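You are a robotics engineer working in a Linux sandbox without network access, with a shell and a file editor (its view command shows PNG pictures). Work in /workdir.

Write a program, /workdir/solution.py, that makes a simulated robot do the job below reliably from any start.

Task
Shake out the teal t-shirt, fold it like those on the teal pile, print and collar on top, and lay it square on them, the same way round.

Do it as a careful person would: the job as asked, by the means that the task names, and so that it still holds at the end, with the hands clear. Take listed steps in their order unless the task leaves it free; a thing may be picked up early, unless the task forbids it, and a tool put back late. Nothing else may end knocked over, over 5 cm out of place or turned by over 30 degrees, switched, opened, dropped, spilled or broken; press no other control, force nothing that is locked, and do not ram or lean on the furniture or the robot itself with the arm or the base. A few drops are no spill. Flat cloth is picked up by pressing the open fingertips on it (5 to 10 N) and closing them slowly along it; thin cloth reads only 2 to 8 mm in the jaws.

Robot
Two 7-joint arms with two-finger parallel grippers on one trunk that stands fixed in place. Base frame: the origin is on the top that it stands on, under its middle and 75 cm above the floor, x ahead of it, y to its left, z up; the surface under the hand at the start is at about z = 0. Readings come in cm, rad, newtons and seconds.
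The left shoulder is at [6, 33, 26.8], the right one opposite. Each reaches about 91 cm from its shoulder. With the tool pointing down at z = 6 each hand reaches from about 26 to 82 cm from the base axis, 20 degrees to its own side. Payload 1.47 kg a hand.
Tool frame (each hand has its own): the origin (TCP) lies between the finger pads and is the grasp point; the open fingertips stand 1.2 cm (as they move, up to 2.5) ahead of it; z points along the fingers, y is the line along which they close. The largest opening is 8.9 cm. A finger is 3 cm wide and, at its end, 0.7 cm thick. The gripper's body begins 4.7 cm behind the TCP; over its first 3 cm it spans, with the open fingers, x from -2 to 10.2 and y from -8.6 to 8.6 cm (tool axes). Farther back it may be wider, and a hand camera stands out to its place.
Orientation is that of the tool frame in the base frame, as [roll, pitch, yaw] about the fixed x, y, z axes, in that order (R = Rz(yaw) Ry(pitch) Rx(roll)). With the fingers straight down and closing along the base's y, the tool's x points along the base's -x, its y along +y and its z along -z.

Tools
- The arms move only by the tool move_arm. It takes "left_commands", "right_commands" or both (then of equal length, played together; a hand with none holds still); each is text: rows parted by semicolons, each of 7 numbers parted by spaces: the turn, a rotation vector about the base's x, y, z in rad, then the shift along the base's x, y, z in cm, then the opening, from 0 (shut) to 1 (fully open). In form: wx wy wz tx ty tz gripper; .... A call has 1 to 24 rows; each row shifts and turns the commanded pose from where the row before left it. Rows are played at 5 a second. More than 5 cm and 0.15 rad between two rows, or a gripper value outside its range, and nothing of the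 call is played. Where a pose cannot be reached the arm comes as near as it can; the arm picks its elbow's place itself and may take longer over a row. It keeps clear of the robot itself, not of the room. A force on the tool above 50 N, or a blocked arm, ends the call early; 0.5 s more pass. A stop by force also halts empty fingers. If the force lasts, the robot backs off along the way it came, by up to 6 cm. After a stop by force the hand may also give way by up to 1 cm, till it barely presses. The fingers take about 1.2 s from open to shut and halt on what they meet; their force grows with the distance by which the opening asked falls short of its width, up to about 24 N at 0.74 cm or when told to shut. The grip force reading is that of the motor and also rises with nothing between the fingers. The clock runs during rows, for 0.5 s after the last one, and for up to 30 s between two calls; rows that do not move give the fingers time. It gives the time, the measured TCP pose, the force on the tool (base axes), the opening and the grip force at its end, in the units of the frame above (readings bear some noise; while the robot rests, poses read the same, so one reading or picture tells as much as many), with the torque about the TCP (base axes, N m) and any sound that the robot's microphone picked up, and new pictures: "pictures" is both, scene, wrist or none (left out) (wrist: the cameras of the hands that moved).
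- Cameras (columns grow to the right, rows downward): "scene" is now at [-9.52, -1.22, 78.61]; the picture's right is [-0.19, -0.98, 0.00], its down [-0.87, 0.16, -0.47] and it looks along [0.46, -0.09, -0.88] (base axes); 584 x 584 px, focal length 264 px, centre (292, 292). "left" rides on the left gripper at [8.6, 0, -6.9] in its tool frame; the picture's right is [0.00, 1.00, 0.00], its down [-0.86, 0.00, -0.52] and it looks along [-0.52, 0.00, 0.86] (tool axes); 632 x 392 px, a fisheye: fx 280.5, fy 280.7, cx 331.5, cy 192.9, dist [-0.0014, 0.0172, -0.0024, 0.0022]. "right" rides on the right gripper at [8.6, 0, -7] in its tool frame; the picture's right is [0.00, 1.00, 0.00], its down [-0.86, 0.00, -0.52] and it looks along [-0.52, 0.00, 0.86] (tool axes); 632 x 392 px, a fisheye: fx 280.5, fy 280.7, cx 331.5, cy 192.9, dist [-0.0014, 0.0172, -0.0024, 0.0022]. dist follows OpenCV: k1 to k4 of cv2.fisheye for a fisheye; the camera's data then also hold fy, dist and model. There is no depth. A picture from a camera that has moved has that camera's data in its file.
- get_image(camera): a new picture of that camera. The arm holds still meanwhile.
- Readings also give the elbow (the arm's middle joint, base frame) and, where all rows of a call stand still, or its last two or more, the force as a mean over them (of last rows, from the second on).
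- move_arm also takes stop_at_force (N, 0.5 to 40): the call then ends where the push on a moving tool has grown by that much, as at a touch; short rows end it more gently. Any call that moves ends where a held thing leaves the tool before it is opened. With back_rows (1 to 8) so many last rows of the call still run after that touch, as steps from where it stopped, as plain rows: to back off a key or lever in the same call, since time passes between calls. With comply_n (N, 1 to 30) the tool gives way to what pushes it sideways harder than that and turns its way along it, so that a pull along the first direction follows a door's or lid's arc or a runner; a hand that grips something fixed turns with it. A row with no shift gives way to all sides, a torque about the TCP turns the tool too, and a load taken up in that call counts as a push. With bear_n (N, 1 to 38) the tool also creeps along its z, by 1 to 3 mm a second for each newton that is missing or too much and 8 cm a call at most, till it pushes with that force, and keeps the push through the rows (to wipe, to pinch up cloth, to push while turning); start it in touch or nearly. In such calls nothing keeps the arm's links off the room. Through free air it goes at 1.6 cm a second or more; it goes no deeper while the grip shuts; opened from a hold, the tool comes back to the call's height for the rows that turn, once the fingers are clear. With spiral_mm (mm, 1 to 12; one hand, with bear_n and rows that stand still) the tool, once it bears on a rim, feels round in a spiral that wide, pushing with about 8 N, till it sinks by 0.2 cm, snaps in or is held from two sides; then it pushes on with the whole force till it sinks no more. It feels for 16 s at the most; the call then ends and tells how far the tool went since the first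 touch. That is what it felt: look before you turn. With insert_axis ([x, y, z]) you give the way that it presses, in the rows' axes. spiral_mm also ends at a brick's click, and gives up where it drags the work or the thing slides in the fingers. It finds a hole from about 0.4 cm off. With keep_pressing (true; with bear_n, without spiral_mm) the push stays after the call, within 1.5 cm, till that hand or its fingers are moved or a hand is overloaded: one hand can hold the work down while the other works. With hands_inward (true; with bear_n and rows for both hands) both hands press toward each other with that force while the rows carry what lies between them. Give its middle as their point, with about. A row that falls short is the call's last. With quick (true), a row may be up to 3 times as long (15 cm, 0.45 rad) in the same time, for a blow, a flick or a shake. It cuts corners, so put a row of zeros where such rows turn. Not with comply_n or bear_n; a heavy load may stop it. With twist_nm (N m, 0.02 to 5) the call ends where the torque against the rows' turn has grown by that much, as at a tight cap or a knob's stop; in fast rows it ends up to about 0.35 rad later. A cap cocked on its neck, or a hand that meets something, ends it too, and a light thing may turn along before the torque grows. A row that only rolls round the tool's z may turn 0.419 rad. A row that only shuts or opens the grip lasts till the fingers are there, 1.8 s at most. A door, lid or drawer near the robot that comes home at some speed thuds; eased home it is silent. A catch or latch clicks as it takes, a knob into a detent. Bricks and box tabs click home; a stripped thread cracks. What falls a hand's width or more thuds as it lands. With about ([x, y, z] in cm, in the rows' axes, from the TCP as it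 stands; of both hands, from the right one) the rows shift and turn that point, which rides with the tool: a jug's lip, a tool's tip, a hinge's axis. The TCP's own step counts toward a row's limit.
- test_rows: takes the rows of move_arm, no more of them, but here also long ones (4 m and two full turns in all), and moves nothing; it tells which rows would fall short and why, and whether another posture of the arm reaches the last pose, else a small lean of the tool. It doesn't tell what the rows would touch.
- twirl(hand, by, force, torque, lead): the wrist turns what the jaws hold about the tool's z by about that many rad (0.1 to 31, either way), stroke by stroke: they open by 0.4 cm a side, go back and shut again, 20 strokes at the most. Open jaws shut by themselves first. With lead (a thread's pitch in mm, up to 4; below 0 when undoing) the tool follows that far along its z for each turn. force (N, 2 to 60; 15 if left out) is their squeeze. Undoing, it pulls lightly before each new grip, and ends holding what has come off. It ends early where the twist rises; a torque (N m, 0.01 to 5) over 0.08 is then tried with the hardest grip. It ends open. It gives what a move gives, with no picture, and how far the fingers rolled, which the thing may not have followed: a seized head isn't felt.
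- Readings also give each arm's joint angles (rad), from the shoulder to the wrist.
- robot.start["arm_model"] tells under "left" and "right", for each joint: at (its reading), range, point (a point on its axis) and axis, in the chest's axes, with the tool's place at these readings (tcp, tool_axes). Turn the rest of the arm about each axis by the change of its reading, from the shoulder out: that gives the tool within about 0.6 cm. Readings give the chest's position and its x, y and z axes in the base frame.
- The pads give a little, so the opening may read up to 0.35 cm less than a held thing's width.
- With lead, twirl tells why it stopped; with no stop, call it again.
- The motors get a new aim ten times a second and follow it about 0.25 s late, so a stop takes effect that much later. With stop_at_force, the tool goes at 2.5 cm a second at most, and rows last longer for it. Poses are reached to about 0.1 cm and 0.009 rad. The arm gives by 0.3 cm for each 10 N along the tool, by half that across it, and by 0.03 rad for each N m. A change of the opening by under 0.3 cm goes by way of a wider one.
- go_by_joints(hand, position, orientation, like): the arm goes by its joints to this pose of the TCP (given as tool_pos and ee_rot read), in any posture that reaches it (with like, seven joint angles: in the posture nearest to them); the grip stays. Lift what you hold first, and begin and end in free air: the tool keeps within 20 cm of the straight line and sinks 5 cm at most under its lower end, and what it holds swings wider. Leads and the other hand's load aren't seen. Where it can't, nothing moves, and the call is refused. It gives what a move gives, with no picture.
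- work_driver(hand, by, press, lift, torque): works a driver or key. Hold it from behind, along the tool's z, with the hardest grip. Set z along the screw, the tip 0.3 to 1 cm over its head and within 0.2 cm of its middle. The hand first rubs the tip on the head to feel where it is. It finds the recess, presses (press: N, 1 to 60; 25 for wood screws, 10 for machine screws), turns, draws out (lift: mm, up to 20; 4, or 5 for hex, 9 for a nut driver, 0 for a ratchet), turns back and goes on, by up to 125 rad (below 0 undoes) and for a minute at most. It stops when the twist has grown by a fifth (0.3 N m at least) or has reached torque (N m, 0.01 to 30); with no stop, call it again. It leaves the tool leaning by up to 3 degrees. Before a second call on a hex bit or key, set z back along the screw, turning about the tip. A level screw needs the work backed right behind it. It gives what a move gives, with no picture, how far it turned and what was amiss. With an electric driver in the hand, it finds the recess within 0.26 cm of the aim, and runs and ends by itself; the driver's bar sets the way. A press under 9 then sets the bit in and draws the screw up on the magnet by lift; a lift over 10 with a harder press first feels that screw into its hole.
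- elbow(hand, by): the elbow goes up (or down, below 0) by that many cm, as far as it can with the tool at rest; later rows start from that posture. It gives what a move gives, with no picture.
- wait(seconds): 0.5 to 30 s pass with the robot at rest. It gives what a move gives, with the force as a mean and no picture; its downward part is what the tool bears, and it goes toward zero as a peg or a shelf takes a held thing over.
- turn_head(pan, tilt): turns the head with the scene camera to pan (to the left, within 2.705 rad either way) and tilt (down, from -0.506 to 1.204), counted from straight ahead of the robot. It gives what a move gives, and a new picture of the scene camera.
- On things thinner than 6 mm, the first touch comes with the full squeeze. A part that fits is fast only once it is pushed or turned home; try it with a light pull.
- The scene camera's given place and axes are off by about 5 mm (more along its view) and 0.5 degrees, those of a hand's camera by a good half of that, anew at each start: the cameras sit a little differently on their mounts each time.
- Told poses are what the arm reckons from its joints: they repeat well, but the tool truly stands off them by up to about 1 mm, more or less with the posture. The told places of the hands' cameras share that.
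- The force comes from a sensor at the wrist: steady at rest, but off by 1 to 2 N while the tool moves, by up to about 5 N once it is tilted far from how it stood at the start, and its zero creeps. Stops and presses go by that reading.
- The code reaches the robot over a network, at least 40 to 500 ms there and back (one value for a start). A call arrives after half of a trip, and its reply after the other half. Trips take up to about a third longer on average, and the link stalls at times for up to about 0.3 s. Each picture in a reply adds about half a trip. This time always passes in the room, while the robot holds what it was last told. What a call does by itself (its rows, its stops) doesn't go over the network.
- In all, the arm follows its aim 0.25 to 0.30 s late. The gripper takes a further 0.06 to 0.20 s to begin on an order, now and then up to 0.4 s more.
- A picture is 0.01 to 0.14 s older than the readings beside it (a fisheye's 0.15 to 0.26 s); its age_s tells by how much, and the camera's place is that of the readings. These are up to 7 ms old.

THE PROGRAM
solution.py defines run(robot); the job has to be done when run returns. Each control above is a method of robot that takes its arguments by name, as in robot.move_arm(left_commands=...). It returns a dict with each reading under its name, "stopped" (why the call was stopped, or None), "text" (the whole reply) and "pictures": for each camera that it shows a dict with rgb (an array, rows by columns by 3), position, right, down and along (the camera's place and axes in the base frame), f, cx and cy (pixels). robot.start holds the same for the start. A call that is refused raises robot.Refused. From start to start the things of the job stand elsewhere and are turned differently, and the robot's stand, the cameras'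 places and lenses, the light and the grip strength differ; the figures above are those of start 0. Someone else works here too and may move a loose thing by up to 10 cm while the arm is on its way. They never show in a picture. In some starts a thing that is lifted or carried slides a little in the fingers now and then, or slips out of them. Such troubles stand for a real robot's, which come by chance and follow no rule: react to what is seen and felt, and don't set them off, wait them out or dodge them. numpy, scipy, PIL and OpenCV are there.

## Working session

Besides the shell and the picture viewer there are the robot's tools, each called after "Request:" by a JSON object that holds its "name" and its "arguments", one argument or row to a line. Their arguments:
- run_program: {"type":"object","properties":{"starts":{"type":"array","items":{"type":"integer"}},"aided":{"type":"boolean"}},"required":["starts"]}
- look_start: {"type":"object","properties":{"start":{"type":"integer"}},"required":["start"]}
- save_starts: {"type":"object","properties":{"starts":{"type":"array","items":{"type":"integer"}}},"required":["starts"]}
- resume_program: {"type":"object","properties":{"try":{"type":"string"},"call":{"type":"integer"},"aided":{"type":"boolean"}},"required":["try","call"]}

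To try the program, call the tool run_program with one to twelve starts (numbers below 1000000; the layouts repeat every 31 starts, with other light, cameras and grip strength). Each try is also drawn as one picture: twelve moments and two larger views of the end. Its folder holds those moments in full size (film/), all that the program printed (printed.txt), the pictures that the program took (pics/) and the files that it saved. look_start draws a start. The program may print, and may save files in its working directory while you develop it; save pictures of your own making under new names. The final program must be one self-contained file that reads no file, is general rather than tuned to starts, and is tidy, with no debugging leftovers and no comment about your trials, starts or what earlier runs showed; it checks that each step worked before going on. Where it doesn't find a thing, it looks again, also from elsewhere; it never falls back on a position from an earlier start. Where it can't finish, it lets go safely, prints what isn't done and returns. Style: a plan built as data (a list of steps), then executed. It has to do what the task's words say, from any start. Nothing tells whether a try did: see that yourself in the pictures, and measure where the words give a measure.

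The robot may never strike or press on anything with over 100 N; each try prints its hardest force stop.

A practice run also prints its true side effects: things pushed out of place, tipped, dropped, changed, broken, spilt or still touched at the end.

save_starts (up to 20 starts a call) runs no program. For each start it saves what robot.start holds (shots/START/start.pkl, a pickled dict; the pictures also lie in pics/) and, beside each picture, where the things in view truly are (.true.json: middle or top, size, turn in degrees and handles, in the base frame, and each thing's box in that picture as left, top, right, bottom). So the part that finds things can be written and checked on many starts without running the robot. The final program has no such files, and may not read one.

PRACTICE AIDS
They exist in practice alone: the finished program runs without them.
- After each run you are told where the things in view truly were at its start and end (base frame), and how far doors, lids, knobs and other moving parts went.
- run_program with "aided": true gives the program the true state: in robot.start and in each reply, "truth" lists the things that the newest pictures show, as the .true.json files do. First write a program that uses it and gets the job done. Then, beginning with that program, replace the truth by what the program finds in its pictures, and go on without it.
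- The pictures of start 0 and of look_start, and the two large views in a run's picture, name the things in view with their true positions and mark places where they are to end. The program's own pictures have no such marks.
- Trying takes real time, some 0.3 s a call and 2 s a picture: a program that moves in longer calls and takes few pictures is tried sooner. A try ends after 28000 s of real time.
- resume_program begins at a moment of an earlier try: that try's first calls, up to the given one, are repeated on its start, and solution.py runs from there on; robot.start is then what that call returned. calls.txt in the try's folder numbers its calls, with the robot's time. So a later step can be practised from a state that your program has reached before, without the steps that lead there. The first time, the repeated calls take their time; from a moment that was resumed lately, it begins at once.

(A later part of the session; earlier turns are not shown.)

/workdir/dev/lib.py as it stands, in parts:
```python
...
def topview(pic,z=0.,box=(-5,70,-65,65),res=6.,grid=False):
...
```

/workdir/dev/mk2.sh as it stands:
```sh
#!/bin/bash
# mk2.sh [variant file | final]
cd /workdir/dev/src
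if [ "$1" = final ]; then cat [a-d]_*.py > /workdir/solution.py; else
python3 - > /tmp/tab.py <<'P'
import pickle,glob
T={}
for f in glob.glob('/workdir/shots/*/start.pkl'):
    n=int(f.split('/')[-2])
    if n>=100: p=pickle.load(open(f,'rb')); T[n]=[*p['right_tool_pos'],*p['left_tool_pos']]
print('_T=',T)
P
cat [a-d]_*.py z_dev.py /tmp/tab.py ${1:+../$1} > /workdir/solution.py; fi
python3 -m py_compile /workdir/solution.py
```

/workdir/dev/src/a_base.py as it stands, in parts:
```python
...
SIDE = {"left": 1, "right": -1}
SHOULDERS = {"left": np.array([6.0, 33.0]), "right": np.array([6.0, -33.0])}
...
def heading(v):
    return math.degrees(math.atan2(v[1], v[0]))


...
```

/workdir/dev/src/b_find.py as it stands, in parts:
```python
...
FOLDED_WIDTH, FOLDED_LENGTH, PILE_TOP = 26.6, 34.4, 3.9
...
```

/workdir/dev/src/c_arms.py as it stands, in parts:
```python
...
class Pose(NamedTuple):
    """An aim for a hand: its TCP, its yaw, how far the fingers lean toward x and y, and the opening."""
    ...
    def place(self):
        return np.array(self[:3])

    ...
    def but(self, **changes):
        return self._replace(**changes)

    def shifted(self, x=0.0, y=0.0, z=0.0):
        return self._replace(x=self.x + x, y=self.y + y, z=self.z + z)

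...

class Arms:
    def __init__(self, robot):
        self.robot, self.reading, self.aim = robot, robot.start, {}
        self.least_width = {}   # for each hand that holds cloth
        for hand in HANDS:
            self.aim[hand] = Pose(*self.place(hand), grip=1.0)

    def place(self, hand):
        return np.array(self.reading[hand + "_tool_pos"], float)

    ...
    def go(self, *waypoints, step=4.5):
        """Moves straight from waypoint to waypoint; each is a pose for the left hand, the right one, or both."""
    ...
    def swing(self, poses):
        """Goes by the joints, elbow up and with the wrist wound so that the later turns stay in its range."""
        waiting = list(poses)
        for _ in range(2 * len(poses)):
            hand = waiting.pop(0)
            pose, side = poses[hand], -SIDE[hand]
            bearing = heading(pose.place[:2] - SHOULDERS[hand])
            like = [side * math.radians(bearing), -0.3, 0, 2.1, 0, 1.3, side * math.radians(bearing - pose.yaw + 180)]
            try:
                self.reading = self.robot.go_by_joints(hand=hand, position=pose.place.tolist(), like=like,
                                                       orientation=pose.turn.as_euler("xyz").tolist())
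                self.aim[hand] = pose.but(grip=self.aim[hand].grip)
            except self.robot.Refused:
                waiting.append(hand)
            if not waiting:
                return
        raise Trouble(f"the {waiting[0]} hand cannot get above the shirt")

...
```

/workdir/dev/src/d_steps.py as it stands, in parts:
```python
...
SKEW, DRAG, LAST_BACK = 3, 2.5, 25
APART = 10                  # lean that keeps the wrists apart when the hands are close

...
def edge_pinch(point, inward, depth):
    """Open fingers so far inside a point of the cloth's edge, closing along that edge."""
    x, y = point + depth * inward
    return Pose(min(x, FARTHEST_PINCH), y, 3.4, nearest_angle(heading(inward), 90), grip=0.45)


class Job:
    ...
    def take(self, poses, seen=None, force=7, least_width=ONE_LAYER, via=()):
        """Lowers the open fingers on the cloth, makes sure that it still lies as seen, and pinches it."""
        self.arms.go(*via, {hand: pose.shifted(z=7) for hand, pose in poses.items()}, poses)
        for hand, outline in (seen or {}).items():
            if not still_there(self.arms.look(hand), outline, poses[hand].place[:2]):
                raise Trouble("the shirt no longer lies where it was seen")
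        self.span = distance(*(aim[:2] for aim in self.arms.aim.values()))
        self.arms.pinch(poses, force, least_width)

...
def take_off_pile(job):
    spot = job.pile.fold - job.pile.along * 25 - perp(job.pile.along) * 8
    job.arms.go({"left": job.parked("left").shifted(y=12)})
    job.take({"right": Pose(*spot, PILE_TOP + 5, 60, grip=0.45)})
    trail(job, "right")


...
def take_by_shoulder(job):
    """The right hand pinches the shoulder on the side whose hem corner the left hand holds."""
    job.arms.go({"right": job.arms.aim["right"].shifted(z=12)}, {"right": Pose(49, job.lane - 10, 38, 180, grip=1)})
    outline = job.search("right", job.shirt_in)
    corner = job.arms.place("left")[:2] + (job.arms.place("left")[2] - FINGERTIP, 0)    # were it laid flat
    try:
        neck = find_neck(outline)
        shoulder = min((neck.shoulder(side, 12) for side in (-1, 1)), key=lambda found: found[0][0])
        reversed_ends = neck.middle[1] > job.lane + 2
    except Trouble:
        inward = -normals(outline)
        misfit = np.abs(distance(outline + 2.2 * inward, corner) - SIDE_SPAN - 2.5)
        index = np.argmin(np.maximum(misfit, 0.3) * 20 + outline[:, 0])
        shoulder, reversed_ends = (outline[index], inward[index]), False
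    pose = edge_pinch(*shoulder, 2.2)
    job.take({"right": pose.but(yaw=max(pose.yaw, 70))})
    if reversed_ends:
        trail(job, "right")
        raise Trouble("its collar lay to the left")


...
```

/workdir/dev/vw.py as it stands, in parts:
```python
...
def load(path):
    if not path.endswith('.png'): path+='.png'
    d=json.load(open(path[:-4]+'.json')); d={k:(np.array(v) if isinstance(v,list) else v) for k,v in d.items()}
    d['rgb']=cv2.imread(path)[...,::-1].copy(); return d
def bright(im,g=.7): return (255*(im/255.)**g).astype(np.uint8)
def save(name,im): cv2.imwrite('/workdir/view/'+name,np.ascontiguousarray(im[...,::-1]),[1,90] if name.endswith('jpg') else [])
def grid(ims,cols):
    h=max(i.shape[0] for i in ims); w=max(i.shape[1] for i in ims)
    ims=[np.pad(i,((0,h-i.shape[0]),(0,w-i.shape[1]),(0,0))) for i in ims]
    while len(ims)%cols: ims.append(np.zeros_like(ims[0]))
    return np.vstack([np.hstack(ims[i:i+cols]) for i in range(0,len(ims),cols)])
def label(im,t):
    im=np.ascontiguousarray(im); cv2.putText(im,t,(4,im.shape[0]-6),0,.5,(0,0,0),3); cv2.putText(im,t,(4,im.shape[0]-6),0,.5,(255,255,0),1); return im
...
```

```bash
cd /workdir/dev; python3 - <<'P'
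f='src/d_steps.py'; s=open(f).read()
s=s.replace("""    pose = edge_pinch(*shoulder, 2.2)
    job.take({"right": pose.but(yaw=max(pose.yaw, 70))})
""","""    job.take({"right": edge_pinch(*shoulder, 2.2)})
""")
s=s.replace("""        self.arms.go(*via, {hand: pose.shifted(z=7)""","""        poses = {hand: pose.but(yaw=max(pose.yaw, bearing(hand, pose) + WRIST_SPARE)) for hand, pose in poses.items()}
        self.arms.go(*via, {hand: pose.shifted(z=7)""")
s=s.replace("""APART = 10 ""","""WRIST_SPARE = 35            # by which a hand's yaw must exceed its bearing for the wrist to stay in its range
APART = 10 """)
s=s.replace("Pose(*spot, PILE_TOP + 5, 60, grip=0.45)","Pose(*spot, PILE_TOP + 5, grip=0.45)")
open(f,'w').write(s)
f='src/c_arms.py'; s=open(f).read()
s=s.replace("""class Arms:
""","""def bearing(hand, pose):
    return heading(pose.place[:2] - SHOULDERS[hand])


class Arms:
""")
s=s.replace("""            pose, side = poses[hand], -SIDE[hand]
            bearing = heading(pose.place[:2] - SHOULDERS[hand])
            like = [side * math.radians(bearing), -0.3, 0, 2.1, 0, 1.3, side * math.radians(bearing - pose.yaw + 180)]
""","""            pose = poses[hand]
            shoulder, wrist = -SIDE[hand] * np.radians(bearing(hand, pose) + np.array([0, 180 - pose.yaw]))
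            like = [float(shoulder), -0.3, 0, 2.1, 0, 1.3, float(wrist)]
""")
open(f,'w').write(s)
P
./mk2.sh v2.py; cd /tmp; for p in "116 4" "112 0" "115 3" "106 0" "109 4"; do echo == $p; python3 /workdir/dev/fake3.py $p 2>&1 | tail -4; grep -vE "^#" log.txt | cut -c1-200 | tail -3; done; grep go_by_joints log.txt
```

```text
== 116 4
   !! right short 0.0 q7 2.67 q4 2.70
   !! right short 0.0 q7 2.41 q4 1.83
   !! right short 0.0 q7 2.53 q4 2.86
   !! right short 0.0 q7 2.53 q4 2.86
Could not fold its sides under: induced.
neck [ 37.4 -54.5]
enough
== 112 0
   !! right short 0.0 q7 2.49 q4 1.82
   !! right short 0.0 q7 2.53 q4 2.73
   !! right short 0.0 q7 2.53 q4 2.73
   !! right short 0.0 q7 2.41 q4 2.74
Could not spread it: induced.
neck [ 37.  -44.6]
enough
== 115 3
   !! right short 0.0 q7 2.50 q4 1.86
   !! right short 0.0 q7 2.41 q4 1.82
   !! right short 0.0 q7 2.53 q4 2.80
   !! right short 0.0 q7 2.53 q4 2.80
Could not take the shirt by a shoulder and a hem corner: induced.
neck [ 36.5 -48.8]
enough
== 106 0
   !! right short 0.0 q7 2.75 q4 1.41
   !! right short 0.0 q7 2.74 q4 1.54
pile [53.83, 41.93] 0.69
strip collar [ 40.7 -46.2] dir 89.4 L 68.4 8:-12.9/13.1 20:-12.8/13.5 35:-13.1/13.9 50:-13.3/13.7 63:-13.3/13.8
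The shirt lies folded on the pile.
== 109 4
   !! right short 0.0 q7 2.78 q4 1.36
   !! right short 0.0 q7 2.77 q4 1.53
pile [54.28, 32.09] 1.22
strip collar [ 41.6 -55.1] dir 89.9 L 69.1 8:-11.9/13.0 20:-11.6/14.1 35:-11.9/14.5 50:-12.1/14.6 63:-12.5/14.3
The shirt lies folded on the pile.
#2 [3.0/0] take_by_side go_by_joints: l[37.5  5.7 20. ] w8.87 F[0. 0. 0.] e[11 30 56] q7 -1.0 r[ 43.3 -16.1  30.1] w8.87 F[0. 0. 0.] e[  9 -41  55] q7 -2.5 
#3 [6.0/0] take_by_side go_by_joints: l[37.5  5.7 20. ] w8.87 F[0. 0. 0.] e[11 30 56] q7 -1.0 r[ 40.5 -36.2  24. ] w8.87 F[0. 0. 0.] e[ -1 -32  56] q7 1.5 
```

Request:
{"name": "run_program", "arguments": {
  "starts": [105,106,107,108,109,110,111,112,113,114,115,116],
  "aided": true
}}

```text
start 105: the program ran to its end; ended at 122 s after 53 calls; force stops 0; side effects: none; picture: runs/016_start105/film.png
truly, at the start (base frame, cm): teal t-shirt middle [27.6, -1.9, 2.1], its own corners (two of the hem, then the upper outer ends) [[20.0, 1.2, 0.2], [31.2, 21.4, 0.2], [48.7, -13.8, 1.8], [11.4, 6.2, 0.3]], the middle of its top edge [25.0, -23.4, 0.2], 40% lying open; folded teal t-shirt middle [36.7, 41.4, 2.9], turned 91.0 degrees; folded teal t-shirt middle [34.9, 40.9, 0.9], turned 89.0 degrees
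truly, at the end (base frame, cm): teal t-shirt middle [39.1, 41.8, 5.5], its own corners (two of the hem, then the upper outer ends) [[26.2, 35.7, 4.1], [28.5, 45.9, 4.2], [30.4, 41.6, 4.4], [30.7, 46.8, 6.3]], the middle of its top edge [20.4, 41.5, 5.0], 27% lying open; folded teal t-shirt middle [36.7, 41.4, 2.9], turned 91.0 degrees; folded teal t-shirt middle [34.9, 40.9, 0.9], turned 89.0 degrees

start 106: the program ran to its end; ended at 119 s after 74 calls; force stops 0; side effects: studio tee on the floor; picture: runs/016_start106/film.png
truly, at the start (base frame, cm): teal t-shirt middle [34.0, -0.6, 2.1], its own corners (two of the hem, then the upper outer ends) [[26.4, 2.7, 0.2], [38.3, 22.5, 0.2], [54.7, -13.2, 1.8], [18.0, 8.0, 0.3]], the middle of its top edge [30.7, -22.0, 0.2], 40% lying open; folded teal t-shirt middle [36.7, 41.4, 2.9], turned 91.0 degrees; folded teal t-shirt middle [34.9, 40.9, 0.9], turned 89.0 degrees
truly, at the end (base frame, cm): teal t-shirt middle [71.4, -33.4, -73.2], its own corners (two of the hem, then the upper outer ends) [[65.3, -21.3, -74.9], [64.6, -5.4, -74.8], [92.0, -40.9, -74.9], [58.3, -47.7, -73.8]], the middle of its top edge [79.3, -53.5, -74.8], 35% lying open; folded teal t-shirt middle [36.7, 41.4, 2.9], turned 91.0 degrees; folded teal t-shirt middle [34.9, 40.9, 0.9], turned 89.0 degrees; circuit card middle [26.9, -51.5, 4.0], turned 90.0 degrees; microphone capsule middle [19.8, -51.5, 3.4], turned 90.0 degrees

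start 107: the program ran to its end; ended at 107 s after 52 calls; force stops 0; side effects: none; picture: runs/016_start107/film.png
truly, at the start (base frame, cm): teal t-shirt middle [29.4, -1.7, 2.1], its own corners (two of the hem, then the upper outer ends) [[21.9, 1.7, 0.2], [33.9, 21.4, 0.2], [50.0, -14.5, 1.8], [13.5, 7.1, 0.3]], the middle of its top edge [25.9, -23.1, 0.2], 40% lying open; folded teal t-shirt middle [36.7, 41.4, 2.9], turned 91.0 degrees; folded teal t-shirt middle [34.9, 40.9, 0.9], turned 89.0 degrees; circuit card middle [26.9, -51.5, 4.0], turned 90.0 degrees
truly, at the end (base frame, cm): teal t-shirt middle [38.0, 41.9, 5.4], its own corners (two of the hem, then the upper outer ends) [[25.1, 35.3, 4.1], [24.8, 44.8, 5.2], [29.2, 41.1, 6.1], [29.8, 46.6, 5.5]], the middle of its top edge [20.7, 40.6, 4.2], 28% lying open; folded teal t-shirt middle [36.7, 41.4, 2.9], turned 91.0 degrees; folded teal t-shirt middle [34.9, 40.9, 0.9], turned 89.0 degrees

start 108: the program ran to its end; ended at 106 s after 51 calls; force stops 0; side effects: none; picture: runs/016_start108/film.png
truly, at the start (base frame, cm): teal t-shirt middle [28.6, -2.1, 2.1], its own corners (two of the hem, then the upper outer ends) [[20.9, 0.9, 0.2], [31.8, 21.2, 0.2], [49.9, -13.7, 1.8], [12.2, 5.7, 0.3]], the middle of its top edge [26.4, -23.7, 0.2], 40% lying open; folded teal t-shirt middle [36.7, 41.4, 2.9], turned 91.0 degrees; folded teal t-shirt middle [34.9, 40.9, 0.9], turned 89.0 degrees; circuit card middle [26.9, -51.5, 4.0], turned 90.0 degrees; microphone capsule middle [19.8, -51.5, 3.4], turned 90.0 degrees
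truly, at the end (base frame, cm): teal t-shirt middle [37.3, 41.6, 5.3], its own corners (two of the hem, then the upper outer ends) [[23.6, 31.8, 4.1], [24.2, 44.8, 5.1], [26.1, 41.8, 6.1], [28.5, 42.3, 6.6]], the middle of its top edge [19.4, 39.6, 4.1], 28% lying open; folded teal t-shirt middle [36.7, 41.4, 2.9], turned 91.0 degrees; folded teal t-shirt middle [34.9, 40.9, 0.9], turned 89.0 degrees

start 109: the program ran to its end; ended at 106 s after 51 calls; force stops 0; side effects: none; picture: runs/016_start109/film.png
truly, at the start (base frame, cm): teal t-shirt middle [31.8, -4.8, 2.1], its own corners (two of the hem, then the upper outer ends) [[23.9, -2.4, 0.2], [33.1, 18.7, 0.2], [54.0, -14.6, 1.8], [14.8, 1.7, 0.3]], the middle of its top edge [31.3, -26.4, 0.2], 40% lying open; folded teal t-shirt middle [36.7, 41.4, 2.9], turned 91.0 degrees; folded teal t-shirt middle [34.9, 40.9, 0.9], turned 89.0 degrees
truly, at the end (base frame, cm): teal t-shirt middle [38.0, 41.3, 5.2], its own corners (two of the hem, then the upper outer ends) [[22.6, 31.0, 4.1], [23.6, 45.9, 4.6], [28.7, 39.9, 4.7], [31.7, 47.9, 5.7]], the middle of its top edge [19.5, 40.2, 4.1], 29% lying open; folded teal t-shirt middle [36.7, 41.4, 2.9], turned 91.0 degrees; folded teal t-shirt middle [34.9, 40.9, 0.9], turned 89.0 degrees

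start 110: the program ran to its end; ended at 117 s after 52 calls; force stops 0; side effects: none; picture: runs/016_start110/film.png
truly, at the start (base frame, cm): teal t-shirt middle [29.7, -3.2, 2.1], its own corners (two of the hem, then the upper outer ends) [[22.0, -0.2, 0.2], [33.0, 20.1, 0.2], [51.0, -14.9, 1.8], [13.3, 4.7, 0.3]], the middle of its top edge [27.4, -24.7, 0.2], 40% lying open; folded teal t-shirt middle [36.6, 41.4, 2.9], turned 91.0 degrees; folded teal t-shirt middle [34.9, 40.9, 0.9], turned 89.0 degrees
truly, at the end (base frame, cm): teal t-shirt middle [38.7, 42.4, 5.4], its own corners (two of the hem, then the upper outer ends) [[25.8, 32.5, 4.1], [26.0, 45.5, 4.6], [29.1, 42.5, 5.6], [29.6, 48.1, 6.9]], the middle of its top edge [20.6, 43.5, 4.1], 29% lying open; folded teal t-shirt middle [36.6, 41.4, 2.9], turned 91.0 degrees; folded teal t-shirt middle [34.9, 40.9, 0.9], turned 89.0 degrees

start 111: the program ran to its end; ended at 107 s after 51 calls; force stops 0; side effects: none; picture: runs/016_start111/film.png
truly, at the start (base frame, cm): teal t-shirt middle [28.8, -7.4, 2.1], its own corners (two of the hem, then the upper outer ends) [[21.5, -3.5, 0.2], [34.9, 15.4, 0.2], [48.5, -21.5, 1.8], [13.5, 2.4, 0.3]], the middle of its top edge [23.9, -28.5, 0.2], 40% lying open; folded teal t-shirt middle [36.7, 36.4, 2.9], turned 91.0 degrees; folded teal t-shirt middle [34.9, 35.9, 0.9], turned 89.0 degrees; circuit card middle [26.9, -56.5, 4.0], turned 90.0 degrees
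truly, at the end (base frame, cm): teal t-shirt middle [37.9, 37.0, 5.4], its own corners (two of the hem, then the upper outer ends) [[24.6, 25.9, 5.3], [23.3, 40.1, 5.2], [29.8, 36.7, 5.6], [31.9, 44.2, 6.8]], the middle of its top edge [20.2, 37.4, 4.1], 27% lying open; folded teal t-shirt middle [36.7, 36.4, 2.9], turned 91.0 degrees; folded teal t-shirt middle [34.9, 35.9, 0.9], turned 89.0 degrees

start 112: the program ran to its end; ended at 187 s after 74 calls; force stops 0; side effects: studio tee is still touched; picture: runs/016_start112/film.png
truly, at the start (base frame, cm): teal t-shirt middle [32.0, -1.4, 2.1], its own corners (two of the hem, then the upper outer ends) [[24.5, 2.1, 0.2], [36.8, 21.6, 0.2], [52.4, -14.4, 1.8], [16.2, 7.6, 0.3]], the middle of its top edge [28.3, -22.7, 0.2], 40% lying open; folded teal t-shirt middle [36.7, 41.4, 2.9], turned 91.0 degrees; folded teal t-shirt middle [34.9, 40.9, 0.9], turned 89.0 degrees
truly, at the end (base frame, cm): teal t-shirt middle [64.4, 23.6, -23.3], its own corners (two of the hem, then the upper outer ends) [[63.3, 29.9, 8.6], [58.8, 24.6, -19.6], [68.8, 18.8, -52.8], [61.4, 29.1, -33.6]], the middle of its top edge [69.6, 21.2, -48.3], 7% lying open; folded teal t-shirt middle [36.7, 41.4, 2.9], turned 91.0 degrees; folded teal t-shirt middle [34.9, 40.9, 0.9], turned 89.0 degrees

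start 113: the program ran to its end; ended at 188 s after 68 calls; force stops 0; side effects: studio tee is still touched; picture: runs/016_start113/film.png
truly, at the start (base frame, cm): teal t-shirt middle [31.3, -1.1, 2.1], its own corners (two of the hem, then the upper outer ends) [[23.8, 2.4, 0.2], [36.0, 22.0, 0.2], [51.8, -14.0, 1.8], [15.4, 7.7, 0.3]], the middle of its top edge [27.7, -22.5, 0.2], 40% lying open; folded teal t-shirt middle [36.6, 41.4, 2.9], turned 91.0 degrees; folded teal t-shirt middle [34.9, 40.9, 0.9], turned 89.0 degrees
truly, at the end (base frame, cm): teal t-shirt middle [43.6, 12.5, 2.6], its own corners (two of the hem, then the upper outer ends) [[42.6, 15.8, 0.1], [43.4, -0.7, 0.1], [44.5, 7.7, 0.1], [44.6, 17.5, 5.8]], the middle of its top edge [41.9, 23.7, 5.6], 19% lying open; folded teal t-shirt middle [34.9, 40.9, 0.9], turned 89.0 degrees; folded teal t-shirt middle [36.6, 41.4, 2.9], turned 91.0 degrees; circuit card middle [26.9, -51.5, 4.0], turned 90.0 degrees; rubber damper middle [24.0, -60.0, 0.5], turned 90.0 degrees; microphone capsule middle [19.8, -51.5, 3.4], turned 90.0 degrees; pop screen middle [9.5, -51.5, 10.3], turned 90.0 degrees

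start 114: the program ran to its end; ended at 177 s after 108 calls; force stops 0; side effects: studio tee on the floor; picture: runs/016_start114/film.png
truly, at the start (base frame, cm): teal t-shirt middle [27.7, -8.9, 2.1], its own corners (two of the hem, then the upper outer ends) [[19.8, -6.4, 0.2], [29.3, 14.6, 0.2], [49.8, -18.9, 1.8], [10.8, -2.2, 0.3]], the middle of its top edge [27.0, -30.5, 0.2], 40% lying open; folded teal t-shirt middle [36.7, 36.4, 2.9], turned 91.0 degrees; folded teal t-shirt middle [34.9, 35.9, 0.9], turned 89.0 degrees
truly, at the end (base frame, cm): teal t-shirt middle [68.6, 16.5, -72.7], its own corners (two of the hem, then the upper outer ends) [[76.8, -6.4, -74.6], [76.6, -13.0, -73.9], [63.5, 3.4, -74.9], [66.0, 34.1, -74.5]], the middle of its top edge [56.3, 32.8, -74.7], 24% lying open; folded teal t-shirt middle [36.7, 36.4, 2.9], turned 91.0 degrees; folded teal t-shirt middle [34.9, 35.9, 0.9], turned 89.0 degrees

start 115: the program ran to its end; ended at 102 s after 51 calls; force stops 0; side effects: pressed on wally- with the arm or base; picture: runs/016_start115/film.png
truly, at the start (base frame, cm): teal t-shirt middle [28.7, -3.6, 2.1], its own corners (two of the hem, then the upper outer ends) [[21.5, 0.4, 0.2], [34.9, 19.1, 0.2], [48.3, -17.8, 1.8], [13.5, 6.3, 0.3]], the middle of its top edge [23.7, -24.6, 0.2], 40% lying open; folded teal t-shirt middle [36.7, 41.4, 2.9], turned 91.0 degrees; folded teal t-shirt middle [34.9, 40.9, 0.9], turned 89.0 degrees
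truly, at the end (base frame, cm): teal t-shirt middle [29.0, -10.3, 1.8], its own corners (two of the hem, then the upper outer ends) [[22.4, -0.8, 0.2], [34.9, 19.1, 0.2], [42.5, -32.2, 0.8], [12.1, -5.1, 0.1]], the middle of its top edge [30.2, -34.6, 0.2], 37% lying open; folded teal t-shirt middle [36.7, 41.4, 2.9], turned 91.0 degrees; circuit card middle [26.9, -51.5, 4.0], turned 90.0 degrees; folded teal t-shirt middle [34.9, 40.9, 0.9], turned 89.0 degrees; pop screen middle [9.5, -51.5, 10.3], turned 90.0 degrees; microphone capsule middle [19.8, -51.5, 3.4], turned 90.0 degrees; parts rack middle [17.0, -51.5, 2.2], turned 90.0 degrees

start 116: the program ran to its end; ended at 186 s after 104 calls; force stops 0; side effects: none; picture: runs/016_start116/film.png
truly, at the start (base frame, cm): teal t-shirt middle [27.9, -1.5, 2.1], its own corners (two of the hem, then the upper outer ends) [[20.3, 1.6, 0.2], [31.4, 21.8, 0.2], [49.1, -13.3, 1.8], [11.6, 6.5, 0.3]], the middle of its top edge [25.4, -23.0, 0.2], 40% lying open; folded teal t-shirt middle [36.7, 41.4, 2.9], turned 91.0 degrees; folded teal t-shirt middle [34.9, 40.9, 0.9], turned 89.0 degrees; circuit card middle [26.9, -51.5, 4.0], turned 90.0 degrees
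truly, at the end (base frame, cm): teal t-shirt middle [31.1, -16.5, 1.2], its own corners (two of the hem, then the upper outer ends) [[23.6, 20.6, 1.4], [46.8, 8.9, 0.2], [24.2, -41.7, 0.4], [38.8, -33.8, 0.2]], the middle of its top edge [34.9, -36.9, 1.0], 39% lying open; folded teal t-shirt middle [36.7, 41.4, 2.9], turned 91.0 degrees; folded teal t-shirt middle [34.9, 40.9, 0.9], turned 89.0 degrees; circuit card middle [26.9, -51.5, 4.0], turned 90.0 degrees; microphone capsule middle [19.8, -51.5, 3.4], turned 90.0 degrees; rubber damper middle [24.0, -60.0, 0.5], turned 90.0 degrees; parts rack middle [17.0, -51.5, 2.2], turned 90.0 degrees; pop screen middle [9.5, -51.5, 10.3], turned 90.0 degrees
```

```bash
cd /workdir; ls runs | tail -30; for s in 105 106 107 108 109 110 111 112 113 114 115 116; do echo "== $s"; grep -E "^(variant|pile|strip|Could|Not done|The shirt|REFUSED|Traceback|enough)|STOP" runs/016_start$s/log.txt | cut -c1-260; done
```

```text
011_start6
011_start7
011_start8
011_start9
012_start0
012_start9
013_start0
013_start1
013_start10
013_start11
013_start2
013_start3
013_start4
013_start5
013_start6
013_start7
013_start8
013_start9
016_start105
016_start106
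016_start107
016_start108
016_start109
016_start110
016_start111
016_start112
016_start113
016_start114
016_start115
016_start116
== 105
variant DRAG=0
pile [55.11, 41.37] 1.14
strip collar [ 41.9 -47.2] dir 89.5 L 68.5 8:-11.9/14.0 20:-11.5/14.8 35:-11.7/15.0 50:-11.9/14.9 63:-12.0/15.0
The shirt lies folded on the pile.
== 106
variant 
#12 [32.1/546] spread : l[39.9 19.6  5.6] w0.00 F[-1.7 -0.8 -0.9] e[18 30 54] q7 -1.3 r[ 40.9 -37.8   5.8] w0.36 F[ 0.2  0.6 -1.3] e[ 17 -34  54] q7 1.5 STOP stopped in row 16 (left hand): the held thing left the tool; the commanded pose is now the measured on
Could not spread it: the left hand is empty.
Could not draw it out to its length: no teal t-shirt in view.
Could not draw it out to its length: no teal t-shirt in view.
Could not draw it out to its length: no teal t-shirt in view.
Could not draw it out to its length: no teal t-shirt in view.
Not done: draw it out to its length; take it by both ends; lay it open; take it by a shoulder again; shake it out; spread it; take it by its far fold line; fold its sides under; take it across its middle; fold it in half; lay it on the pile; pat it flat; see t
== 107
variant DRAG=5
pile [54.65, 42.02] 1.21
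strip collar [ 41.5 -46.2] dir 89.0 L 68.0 8:-11.9/13.4 20:-11.7/14.4 35:-11.6/14.9 50:-11.8/14.4 63:-11.9/13.8
The shirt lies folded on the pile.
== 108
variant SKEW=0
pile [54.49, 41.82] 1.15
strip collar [ 41.3 -45.7] dir 88.4 L 67.2 8:-12.6/14.0 20:-11.9/14.7 35:-11.8/14.9 50:-11.9/14.3 63:-11.9/13.9
The shirt lies folded on the pile.
== 109
variant _INSET=5.0 _WIDTH=24.8
pile [54.68, 41.55] 1.12
strip collar [ 41.4 -46.3] dir 88.5 L 68.8 8:-11.8/14.3 20:-11.3/15.2 35:-11.3/15.7 50:-11.4/15.1 63:-11.8/14.5
The shirt lies folded on the pile.
== 110
variant DRAG=0 _INSET=5.0 _WIDTH=24.8 F_GRIP=0.75 _FORCE=7
pile [54.66, 41.88] 1.31
strip collar [ 41.6 -46.8] dir 88.9 L 68.9 8:-12.1/13.2 20:-11.6/14.4 35:-11.8/14.7 50:-12.0/14.3 63:-12.2/13.9
The shirt lies folded on the pile.
== 111
variant F_GRIP=0.7 _FORCE=7
pile [54.78, 36.64] 0.74
strip collar [ 41.7 -52.1] dir 88.9 L 67.4 8:-11.7/13.8 20:-11.2/14.5 35:-10.7/14.6 50:-10.9/14.3 63:-11.5/14.0
The shirt lies folded on the pile.
== 112
variant 
Could not spread it: induced.
Could not take it by a shoulder again: the right hand is empty.
enough
== 113
variant 
Could not spread it: induced.
Could not take it by a shoulder again: the right hand is empty.
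enough
== 114
variant 
Could not fold its sides under: induced.
#46 [106.8/1527] take_by_shoulder : l[64.  22.2 14. ] w0.00 F[-0.1  0.1 -0.3] e[24 31 50] q7 -1.3 r[ 54.2 -41.6   6.2] w4.05 F[1.  0.4 0.8] e[ 20 -34  53] q7 1.3 STOP stopped in row 1 (left hand): the held thing left the tool; the commanded pose is now the mea
Could not take it by a shoulder again: the left hand is empty.
Could not draw it out to its length: no teal t-shirt in view.
Could not draw it out to its length: no teal t-shirt in view.
Could not draw it out to its length: no teal t-shirt in view.
Could not draw it out to its length: no teal t-shirt in view.
Not done: draw it out to its length; take it by both ends; lay it open; take it by a shoulder again; shake it out; spread it; take it by its far fold line; fold its sides under; take it across its middle; fold it in half; lay it on the pile; pat it flat; see t
== 115
variant 
Could not take the shirt by a shoulder and a hem corner: the right hand is empty.
#16 [35.7/254] draw_out : l[45.9 42.3 34. ] w8.88 F[-0.3 -0.2 -0.1] e[ 4 34 57] q7 -1.6 r[ 31.5 -26.1  19.9] w0.40 F[ 0.2  0.1 -0.6] e[-13 -35  50] q7 2.1 STOP stopped in row 6 (right hand): the arm was blocked (upper arm on something outside); the commanded p
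Could not draw it out to its length: stopped in row 6 (right hand): the arm was blocked (upper arm on something outside); the commanded pose is now the measured one.
#19 [40.2/346] back_off : l[45.9 42.3 34. ] w8.88 F[0. 0. 0.] e[ 4 34 57] q7 -1.6 r[ 31.4 -26.1  20.7] w0.40 F[-0.1  0.9 -0.6] e[-13 -35  49] q7 2.1 STOP stopped in row 2 (right hand): the arm was blocked (upper arm on something outside); the commanded pose is
#22 [44.6/427] back_off : l[46.  42.2 34. ] w8.88 F[ 0.   0.  -0.1] e[ 4 34 57] q7 -1.6 r[ 31.2 -26.2  20.9] w0.40 F[ 0.2  0.5 -0.5] e[-13 -35  49] q7 2.1 STOP stopped in row 2 (right hand): the arm was blocked (upper arm on something outside); the commanded p
#23 [46.1/465] draw_out : l[46.  42.2 34. ] w8.88 F[ 0.  -0.1 -0.2] e[ 4 34 57] q7 -1.6 r[ 31.7 -26.2  23.3] w0.99 F[ 0.3  0.  -0.2] e[-13 -35  49] q7 2.1 STOP stopped in row 3 (right hand): the arm was blocked (upper arm on something outside); the commanded p
Could not draw it out to its length: stopped in row 3 (right hand): the arm was blocked (upper arm on something outside); the commanded pose is now the measured one.
#26 [51.4/489] back_off : l[45.9 42.3 34. ] w8.88 F[ 0.   0.  -0.2] e[ 4 34 57] q7 -1.6 r[ 33.1 -26.2  24.8] w0.59 F[ 0.2  0.6 -0.2] e[-12 -35  50] q7 2.1 STOP stopped in row 2 (right hand): the arm was blocked (upper arm on something outside); the commanded p
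#29 [56.9/496] back_off : l[45.9 42.2 33.9] w8.88 F[-0.2  0.2  0.2] e[ 4 34 56] q7 -1.6 r[ 33.  -26.1  31.5] w0.59 F[ 0.8  0.4 -0.3] e[-13 -35  49] q7 2.0 STOP stopped in row 4 (right hand): the arm was blocked (upper arm on something outside); the commanded p
#38 [77.5/707] draw_out : l[46.  42.4 34. ] w8.88 F[ 0.  -0.1  0. ] e[ 4 34 56] q7 -1.6 r[ 31.8 -30.3  16.8] w0.43 F[-0.3  0.2 -0.1] e[-12 -34  50] q7 2.2 STOP stopped in row 5 (right hand): the arm was blocked (upper arm on something outside); the commanded p
Could not draw it out to its length: stopped in row 5 (right hand): the arm was blocked (upper arm on something outside); the commanded pose is now the measured one.
#41 [82.1/799] back_off : l[46.  42.3 34. ] w8.88 F[ 0.   0.2 -0.1] e[ 4 34 56] q7 -1.6 r[ 31.3 -30.2  18.9] w0.43 F[ 0.1  0.4 -0.7] e[-14 -34  49] q7 2.2 STOP stopped in row 3 (right hand): the arm was blocked (upper arm on something outside); the commanded p
#44 [87.4/926] back_off : l[46.  42.3 34. ] w8.88 F[-0.1  0.3 -0.2] e[ 4 34 56] q7 -1.6 r[ 32.3 -30.2  19.3] w0.43 F[ 0.1  0.6 -0.5] e[-12 -34  50] q7 2.2 STOP stopped in row 2 (right hand): the arm was blocked (upper arm on something outside); the commanded p
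#45 [90.1/970] draw_out : l[46.  42.3 34. ] w8.88 F[ 0.1  0.2 -0.1] e[ 4 34 56] q7 -1.6 r[ 33.3 -30.2  23.2] w1.55 F[ 0.2  0.4 -0.3] e[-12 -34  50] q7 2.1 STOP stopped in row 4 (right hand): the arm was blocked (upper arm on something outside); the commanded p
Could not draw it out to its length: stopped in row 4 (right hand): the arm was blocked (upper arm on something outside); the commanded pose is now the measured one.
#48 [95.6/978] back_off : l[46.  42.2 34. ] w8.88 F[0.2 0.  0. ] e[ 4 34 56] q7 -1.6 r[ 34.  -30.2  26.2] w0.56 F[ 0.2  0.3 -0.5] e[-12 -34  50] q7 2.1 STOP stopped in row 3 (right hand): the arm was blocked (upper arm on something outside); the commanded pose
#51 [101.7/986] back_off : l[46.  42.4 34. ] w8.88 F[ 0.   0.2 -0.1] e[ 4 34 56] q7 -1.6 r[ 34.4 -30.1  29.7] w0.56 F[ 0.   0.8 -0.4] e[-13 -34  50] q7 2.1 STOP stopped in row 3 (right hand): the arm was blocked (upper arm on something outside); the commanded 
Not done: draw it out to its length; take it by both ends; lay it open; take it by a shoulder again; shake it out; spread it; take it by its far fold line; fold its sides under; take it across its middle; fold it in half; lay it on the pile; pat it flat; see t
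== 116
variant 
Could not fold its sides under: induced.
Could not take it by its far fold line: the collar does not show.
Could not take it by its far fold line: the collar does not show.
Could not take the shirt by a shoulder and a hem corner: the collar does not show.
enough
```

```bash
cd /workdir; grep -v truth runs/016_start106/log.txt | cut -c1-230 | head -50; cat dev/e8.py dev/e9.py dev/e10.py dev/vw.py
```

```text
layout 106
variant 
#1 survey look scene
#2 [3.2/9] take_by_side go_by_joints: l[37.8 19.6 20. ] w8.87 F[-0.3  0.2 -0.1] e[ 6 33 57] q7 -1.3 r[ 36.6 -13.8  32.3] w8.87 F[ 0.1  0.3 -0.3] e[  4 -41  55] q7 -2.4 
#3 [9.1/15] take_by_side go_by_joints: l[37.8 19.6 20. ] w8.87 F[-0.2 -0.1 -0.1] e[ 6 33 57] q7 -1.3 r[ 41.3 -22.2  24. ] w8.87 F[-0.4  0.1 -0.3] e[  1 -33  56] q7 1.8 
#4 take_by_side look right
neck [ 30.1 -23.2]
#5 take_by_side look left
#6 [12.4/29] take_by_side : l[37.8 17.6  3.3] w4.00 F[0.5 0.1 0. ] e[12 30 56] q7 -1.2 r[ 48.8 -22.9   3.4] w4.00 F[-0.2  0.1  0.2] e[ 18 -31  54] q7 1.8 
#7 take_by_side look left
#8 take_by_side look right
#9 [20.2/246] take_by_side pinch: l[37.9 17.6  2.7] w0.29 F[-0.9 -0.6  7. ] e[12 30 56] q7 -1.1 r[ 49.1 -22.9   2.8] w0.40 F[0.5 0.3 6.9] e[ 19 -31  54] q7 1.8 
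#10 [25.5/395] shake_out : l[67.9 19.7 51.6] w0.23 F[ 1.  -0.9 -1. ] e[13 31 56] q7 -1.2 r[ 67.7 -37.7  51.5] w0.36 F[-0.4  0.5 -0.7] e[ 11 -34  56] q7 1.4 
#11 [28.2/459] shake_out : l[68.  19.7 41. ] w0.23 F[ 1.1 -0.4  1.7] e[12 32 56] q7 -1.1 r[ 67.9 -37.7  40.9] w0.36 F[-0.9  0.4  1.7] e[ 10 -33  56] q7 1.4 
#12 [32.1/546] spread : l[39.9 19.6  5.6] w0.00 F[-1.7 -0.8 -0.9] e[18 30 54] q7 -1.3 r[ 40.9 -37.8   5.8] w0.36 F[ 0.2  0.6 -1.3] e[ 17 -34  54] q7 1.5 STOP stopped in row 16 (left hand): the held thing left the tool; the command
Could not spread it: the left hand is empty.
#13 [34.7/618] back_off : l[40.1 19.7  6.7] w4.00 F[-0.6 -0.2  0.1] e[17 30 54] q7 -1.3 r[ 41.2 -37.8   6.6] w4.03 F[-0.2  0.  -0.2] e[ 17 -34  55] q7 1.5 
#14 [36.0/625] back_off : l[39.8 19.6 14.1] w4.00 F[-0.5 -0.2  0.2] e[13 31 56] q7 -1.3 r[ 40.8 -37.8  14. ] w4.03 F[-0.2  0.  -0.3] e[ 12 -34  56] q7 1.5 
#15 [39.6/631] draw_out : l[46.  42.9 34. ] w8.84 F[-0.4 -0.3  0.5] e[ 4 34 57] q7 -1.6 r[ 47.9 -25.   40. ] w8.87 F[-0.4  0.3 -0.4] e[  7 -33  57] q7 0.2 
#16 draw_out look right
#17 [41.7/636] draw_out : l[46.  42.9 34. ] w8.84 F[ 0.  -0.1  0. ] e[ 4 34 57] q7 -1.6 r[ 51.  -25.1  47.9] w8.87 F[-0.2  0.1 -0.6] e[ 13 -32  56] q7 0.2 
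#18 draw_out look right
#19 [46.0/642] draw_out : l[46.  42.9 34. ] w8.84 F[ 0.1 -0.1  0.1] e[ 4 34 57] q7 -1.6 r[ 54.  -35.1  24. ] w3.96 F[-0.7  0.2 -0.1] e[ 12 -33  56] q7 1.5 
#20 draw_out look right
#21 [48.0/646] draw_out : l[46.  42.9 34. ] w8.84 F[ 0.1 -0.1  0.3] e[ 4 34 57] q7 -1.6 r[ 57.  -35.   31.9] w3.96 F[-0.1 -0.1 -0.5] e[ 14 -33  55] q7 1.5 
#22 draw_out look right
#23 [50.0/650] draw_out : l[46.  42.9 34. ] w8.84 F[-0.1  0.   0.1] e[ 4 34 57] q7 -1.6 r[ 58.  -43.1  28.1] w3.96 F[-0.1 -0.4  0.4] e[ 16 -34  55] q7 1.3 
#24 draw_out look right
#25 [52.3/654] draw_out : l[46.  42.9 34. ] w8.84 F[0.4 0.1 0.1] e[ 4 34 57] q7 -1.6 r[ 58.  -27.1  28.1] w3.96 F[-0.1  0.1  0.3] e[ 15 -32  55] q7 1.7 
#26 draw_out look right
#27 [54.5/658] draw_out : l[46.  42.9 34. ] w8.84 F[ 0.2 -0.1  0.2] e[ 4 34 57] q7 -1.6 r[ 53.9 -35.   24. ] w3.96 F[ 0.   0.  -0.1] e[ 12 -33  56] q7 1.5 
Could not draw it out to its length: no teal t-shirt in view.
#28 [55.6/659] back_off : l[46.  42.9 34. ] w8.84 F[0.2 0.  0. ] e[ 4 34 56] q7 -1.6 r[ 54.1 -35.1  23.9] w3.96 F[-0.1 -0.1 -0.2] e[ 12 -33  56] q7 1.5 
#29 [56.7/661] back_off : l[46. 43. 34.] w8.84 F[-0.1 -0.2 -0.1] e[ 4 34 56] q7 -1.6 r[ 54.  -35.1  24.1] w3.96 F[-0.3  0.   0. ] e[ 12 -33  56] q7 1.5 
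#30 [60.2/666] draw_out : l[46.  42.9 34.1] w8.84 F[ 0.2  0.2 -0.1] e[ 4 34 56] q7 -1.6 r[ 47.9 -25.   39.9] w8.87 F[-0.2  0.1 -0.1] e[  7 -33  57] q7 0.2 
#31 draw_out look right
#32 [62.3/670] draw_out : l[46.  42.9 34.1] w8.84 F[0.  0.  0.1] e[ 4 34 56] q7 -1.6 r[ 51.1 -25.1  48. ] w8.87 F[-0.3 -0.1 -0.6] e[ 13 -32  56] q7 0.2 
#33 draw_out look right
#34 [66.5/677] draw_out : l[46.  42.9 34.1] w8.84 F[ 0.1  0.1 -0.1] e[ 4 34 56] q7 -1.6 r[ 54.  -35.2  24. ] w4.00 F[-0.2  0.1 -0.1] e[ 12 -33  56] q7 1.5 
#35 draw_out look right
#36 [68.6/681] draw_out : l[46.  42.9 34.1] w8.84 F[ 0.1 -0.2 -0.1] e[ 4 34 56] q7 -1.6 r[ 57.  -35.2  31.9] w4.00 F[-0.3  0.2 -0.6] e[ 14 -33  55] q7 1.5 
#37 draw_out look right
#38 [70.5/685] draw_out : l[46.  42.9 34.1] w8.84 F[ 0.2  0.1 -0.1] e[ 4 34 56] q7 -1.6 r[ 58.  -43.1  28. ] w4.00 F[-0.6  0.7 -0.5] e[ 16 -34  55] q7 1.4 
#39 draw_out look right
#40 [72.9/689] draw_out : l[46.  42.9 34.1] w8.84 F[ 0.2 -0.2  0.2] e[ 4 34 56] q7 -1.6 r[ 58.  -27.3  28. ] w4.00 F[ 0.   0.1 -0.2] e[ 16 -32  55] q7 1.7 
#41 draw_out look right
#42 [75.0/694] draw_out : l[46.  42.9 34.1] w8.84 F[ 0.2 -0.1  0.1] e[ 4 34 56] q7 -1.6 r[ 54.  -35.1  24. ] w4.00 F[-0.1  0.2 -0.2] e[ 12 -33  56] q7 1.5 
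Could not draw it out to its length: no teal t-shirt in view.
#43 [76.2/695] back_off : l[45.9 42.9 34. ] w8.84 F[ 0.4 -0.2  0.1] e[ 4 34 56] q7 -1.6 r[ 54.  -35.2  24.1] w4.00 F[-0.1  0.3  0. ] e[ 12 -33  56] q7 1.5 
#44 [77.4/696] back_off : l[46.1 42.9 34. ] w8.84 F[ 0.3 -0.1 -0.2] e[ 5 34 57] q7 -1.6 r[ 54.1 -35.1  23.9] w4.00 F[0.1 0.  0. ] e[ 12 -33  56] q7 1.5 
import sys
from vw import *
run=int(sys.argv[1]); S=[int(a) for a in sys.argv[2:]]
import re
ims=[]
for s in S:
    d=glob.glob(f'/workdir/runs/{run:03d}_start{s}')[0]
    log=open(d+'/log.txt').read()
    m=re.findall(r'pile \[([\d.]+), ([\d.]+)\]',log)
    if not m: continue
    y=float(m[-1][1])
    fs=sorted(glob.glob(d+'/pics/*_left.png'))
    best=[f for f in fs if abs(load(f)['position'][1]-y)<4 and load(f)['position'][2]>40]
    for f in ([best[0]] if s==S[0] else [])+[best[-1]]:
        p=load(f); im=bright(topview(p,3.9 if f==best[0] else 5.5,box=(14,60,y-19,y+19),res=9.),.6)
        im=np.ascontiguousarray(im)
        if f==best[0]: pass
        cv2.rectangle(im,(int((19-13.25)*9),int((60-54.3)*9)),(int((19+13.25)*9),int((60-20)*9)),(255,0,0),1)
        ims.append(label(im,f'{s} '+(re.findall(r'variant (.*)',log) or [''])[0]))
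save('v.jpg',grid(ims,4))
import sys
from vw import *
run=int(sys.argv[1]); S=[int(a) for a in sys.argv[2:]]
ims=[]
for s in S:
    d=glob.glob(f'/workdir/runs/{run:03d}_start{s}')[0]
    p=load(sorted(glob.glob(d+'/pics/*_right.png'))[-1])
    im=bright(p['rgb'],.6)[::-1,::-1][60:260,120:480]
    ims.append(label(cv2.resize(im,None,fx=1.45,fy=1.45,interpolation=cv2.INTER_CUBIC),str(s)))
save('v.jpg',grid(ims,3))
import sys
from vw import *
run=int(sys.argv[1]); S=[int(a) for a in sys.argv[2:]]
ims=[]
for s in S:
    d=glob.glob(f'/workdir/runs/{run:03d}_start{s}')[0]
    for f in sorted(glob.glob(d+'/pics/*_scene.png'))[2:6]:
        p=load(f)
        im=bright(p['rgb'],.55)[130:400,0:370]
        ims.append(label(cv2.resize(im,None,fx=1.05,fy=1.05,interpolation=cv2.INTER_CUBIC),f'{s} {f[-13:-10]}'))
save('v.jpg',grid(ims,4))
import sys,json,glob,os
sys.path.insert(0,'/workdir/dev')
from lib import *
def load(path):
    if not path.endswith('.png'): path+='.png'
    d=json.load(open(path[:-4]+'.json')); d={k:(np.array(v) if isinstance(v,list) else v) for k,v in d.items()}
    d['rgb']=cv2.imread(path)[...,::-1].copy(); return d
def bright(im,g=.7): return (255*(im/255.)**g).astype(np.uint8)
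def save(name,im): cv2.imwrite('/workdir/view/'+name,np.ascontiguousarray(im[...,::-1]),[1,90] if name.endswith('jpg') else [])
def grid(ims,cols):
    h=max(i.shape[0] for i in ims); w=max(i.shape[1] for i in ims)
    ims=[np.pad(i,((0,h-i.shape[0]),(0,w-i.shape[1]),(0,0))) for i in ims]
    while len(ims)%cols: ims.append(np.zeros_like(ims[0]))
    return np.vstack([np.hstack(ims[i:i+cols]) for i in range(0,len(ims),cols)])
def label(im,t):
    im=np.ascontiguousarray(im); cv2.putText(im,t,(4,im.shape[0]-6),0,.5,(0,0,0),3); cv2.putText(im,t,(4,im.shape[0]-6),0,.5,(255,255,0),1); return im
def rundir(n):
    return sorted(glob.glob(f'/workdir/runs/{int(n):03d}_*'))[0]
def nth(run,s,cam,k):
    return load(sorted(glob.glob(f'/workdir/runs/{run:03d}_start{s}*/pics/*_{cam}.png'))[k])
if __name__=='__main__':
    # vw.py RUN cols scale pattern...
    d=rundir(sys.argv[1]); cols=int(sys.argv[2]); sc=float(sys.argv[3]); ims=[]
    for pat in sys.argv[4:]:
        top=pat.startswith('T'); pat=pat.lstrip('T')
        for f in sorted(glob.glob(f'{d}/pics/{pat}*.png') if not pat.startswith('F') else glob.glob(f'{d}/film/{pat[1:]}*')):
            if pat.startswith('F'): im=cv2.imread(f)[...,::-1]
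            else:
                p=load(f); im=topview(p,0.5,grid=True) if top else p['rgb']
            ims.append(label(cv2.resize(bright(im),None,fx=sc,fy=sc,interpolation=cv2.INTER_AREA if sc<1 else cv2.INTER_CUBIC),os.path.basename(f)[:-4]))
    save('v.jpg',grid(ims,cols))
```

```bash
cd /workdir/dev; python3 - <<'P'
import re
from vw import *
ims=[]
for s in (105,107,108,109,110,111):
    d=f'/workdir/runs/016_start{s}'
    log=open(d+'/log.txt').read()
    y=float(re.findall(r'pile \[([\d.]+), ([\d.]+)\]',log)[-1][1])
    fs=sorted(glob.glob(d+'/pics/*_left.png'))
    best=[f for f in fs if abs(load(f)['position'][1]-y)<4 and load(f)['position'][2]>40]
    for f in best[-2:]:
        p=load(f); im=np.ascontiguousarray(bright(topview(p,5.5,box=(14,60,y-19,y+19),res=9.),.6))
        cv2.rectangle(im,(int((19-13.25)*9),int((60-54.3)*9)),(int((19+13.25)*9),int((60-20)*9)),(255,0,0),1)
        ims.append(label(im,f'{s} '+(re.findall(r'variant (.*)',log) or [''])[0]))
save('v.jpg',grid(ims,4))
P
cd /workdir; grep -h "pinch:" runs/013_*/log.txt runs/016_*/log.txt | grep take_by_side | sed -E 's/.*l(\[[^]]*\]) (w[0-9.]+).* r(\[[^]]*\]) (w[0-9.]+).*/\1 \2 \3 \4/'
```

```text
[31.7 14.3  2.7] w0.32 [ 44.  -26.8   2.7] w0.41
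[35.8 13.7  2.7] w0.20 [ 42.3 -28.5   2.8] w0.35
[37.  13.7  2.7] w0.21 [ 40.8 -29.2   2.8] w0.39
[36.   7.2  2.8] w0.25 [ 45.1 -34.5   2.7] w0.47
[34.4 16.8  2.7] w0.28 [ 47.9 -24.    2.7] w0.40
[38.9  8.5  2.7] w0.28 [ 41.6 -34.4   2.7] w0.48
[37.   4.8  2.7] w0.29 [ 47.2 -37.7   2.7] w0.38
[32.  14.3  2.8] w0.15 [ 48.5 -24.9   2.7] w0.36
[32.3 15.9  2.7] w0.24 [ 46.1 -25.1   2.7] w0.35
[38.2  7.3  2.7] w0.28 [ 44.9 -35.5   2.7] w0.53
[38.5  5.8  2.7] w0.28 [ 45.8 -37.2   2.7] w0.52
[32.1  5.1  2.7] w0.23 [ 48.3 -34.9   2.8] w0.37
[30.9 16.2  2.7] w0.32 [ 43.7 -24.    2.7] w0.48
[37.9 17.6  2.7] w0.29 [ 49.1 -22.9   2.8] w0.40
[34.  15.8  2.8] w0.24 [ 44.1 -24.5   2.8] w0.48
[31.9 16.1  2.8] w0.20 [ 45.  -23.9   2.7] w0.41
[33.7 13.7  2.7] w0.24 [ 49.8 -25.3   2.8] w0.41
[33.1 14.9  2.7] w0.31 [ 45.4 -25.4   2.7] w0.35
[34.4 10.4  2.7] w0.32 [ 41.7 -31.2   2.7] w0.48
[36.7 16.8  2.7] w0.24 [ 46.6 -24.    2.7] w0.36
[36.  17.1  2.7] w0.37 [ 46.3 -23.7   2.7] w0.44
[29.6  9.9  2.8] w0.33 [ 45.5 -29.5   2.7] w0.53
[31.8 16.8  2.8] w0.23 [ 44.2 -23.2   2.8] w0.48
```

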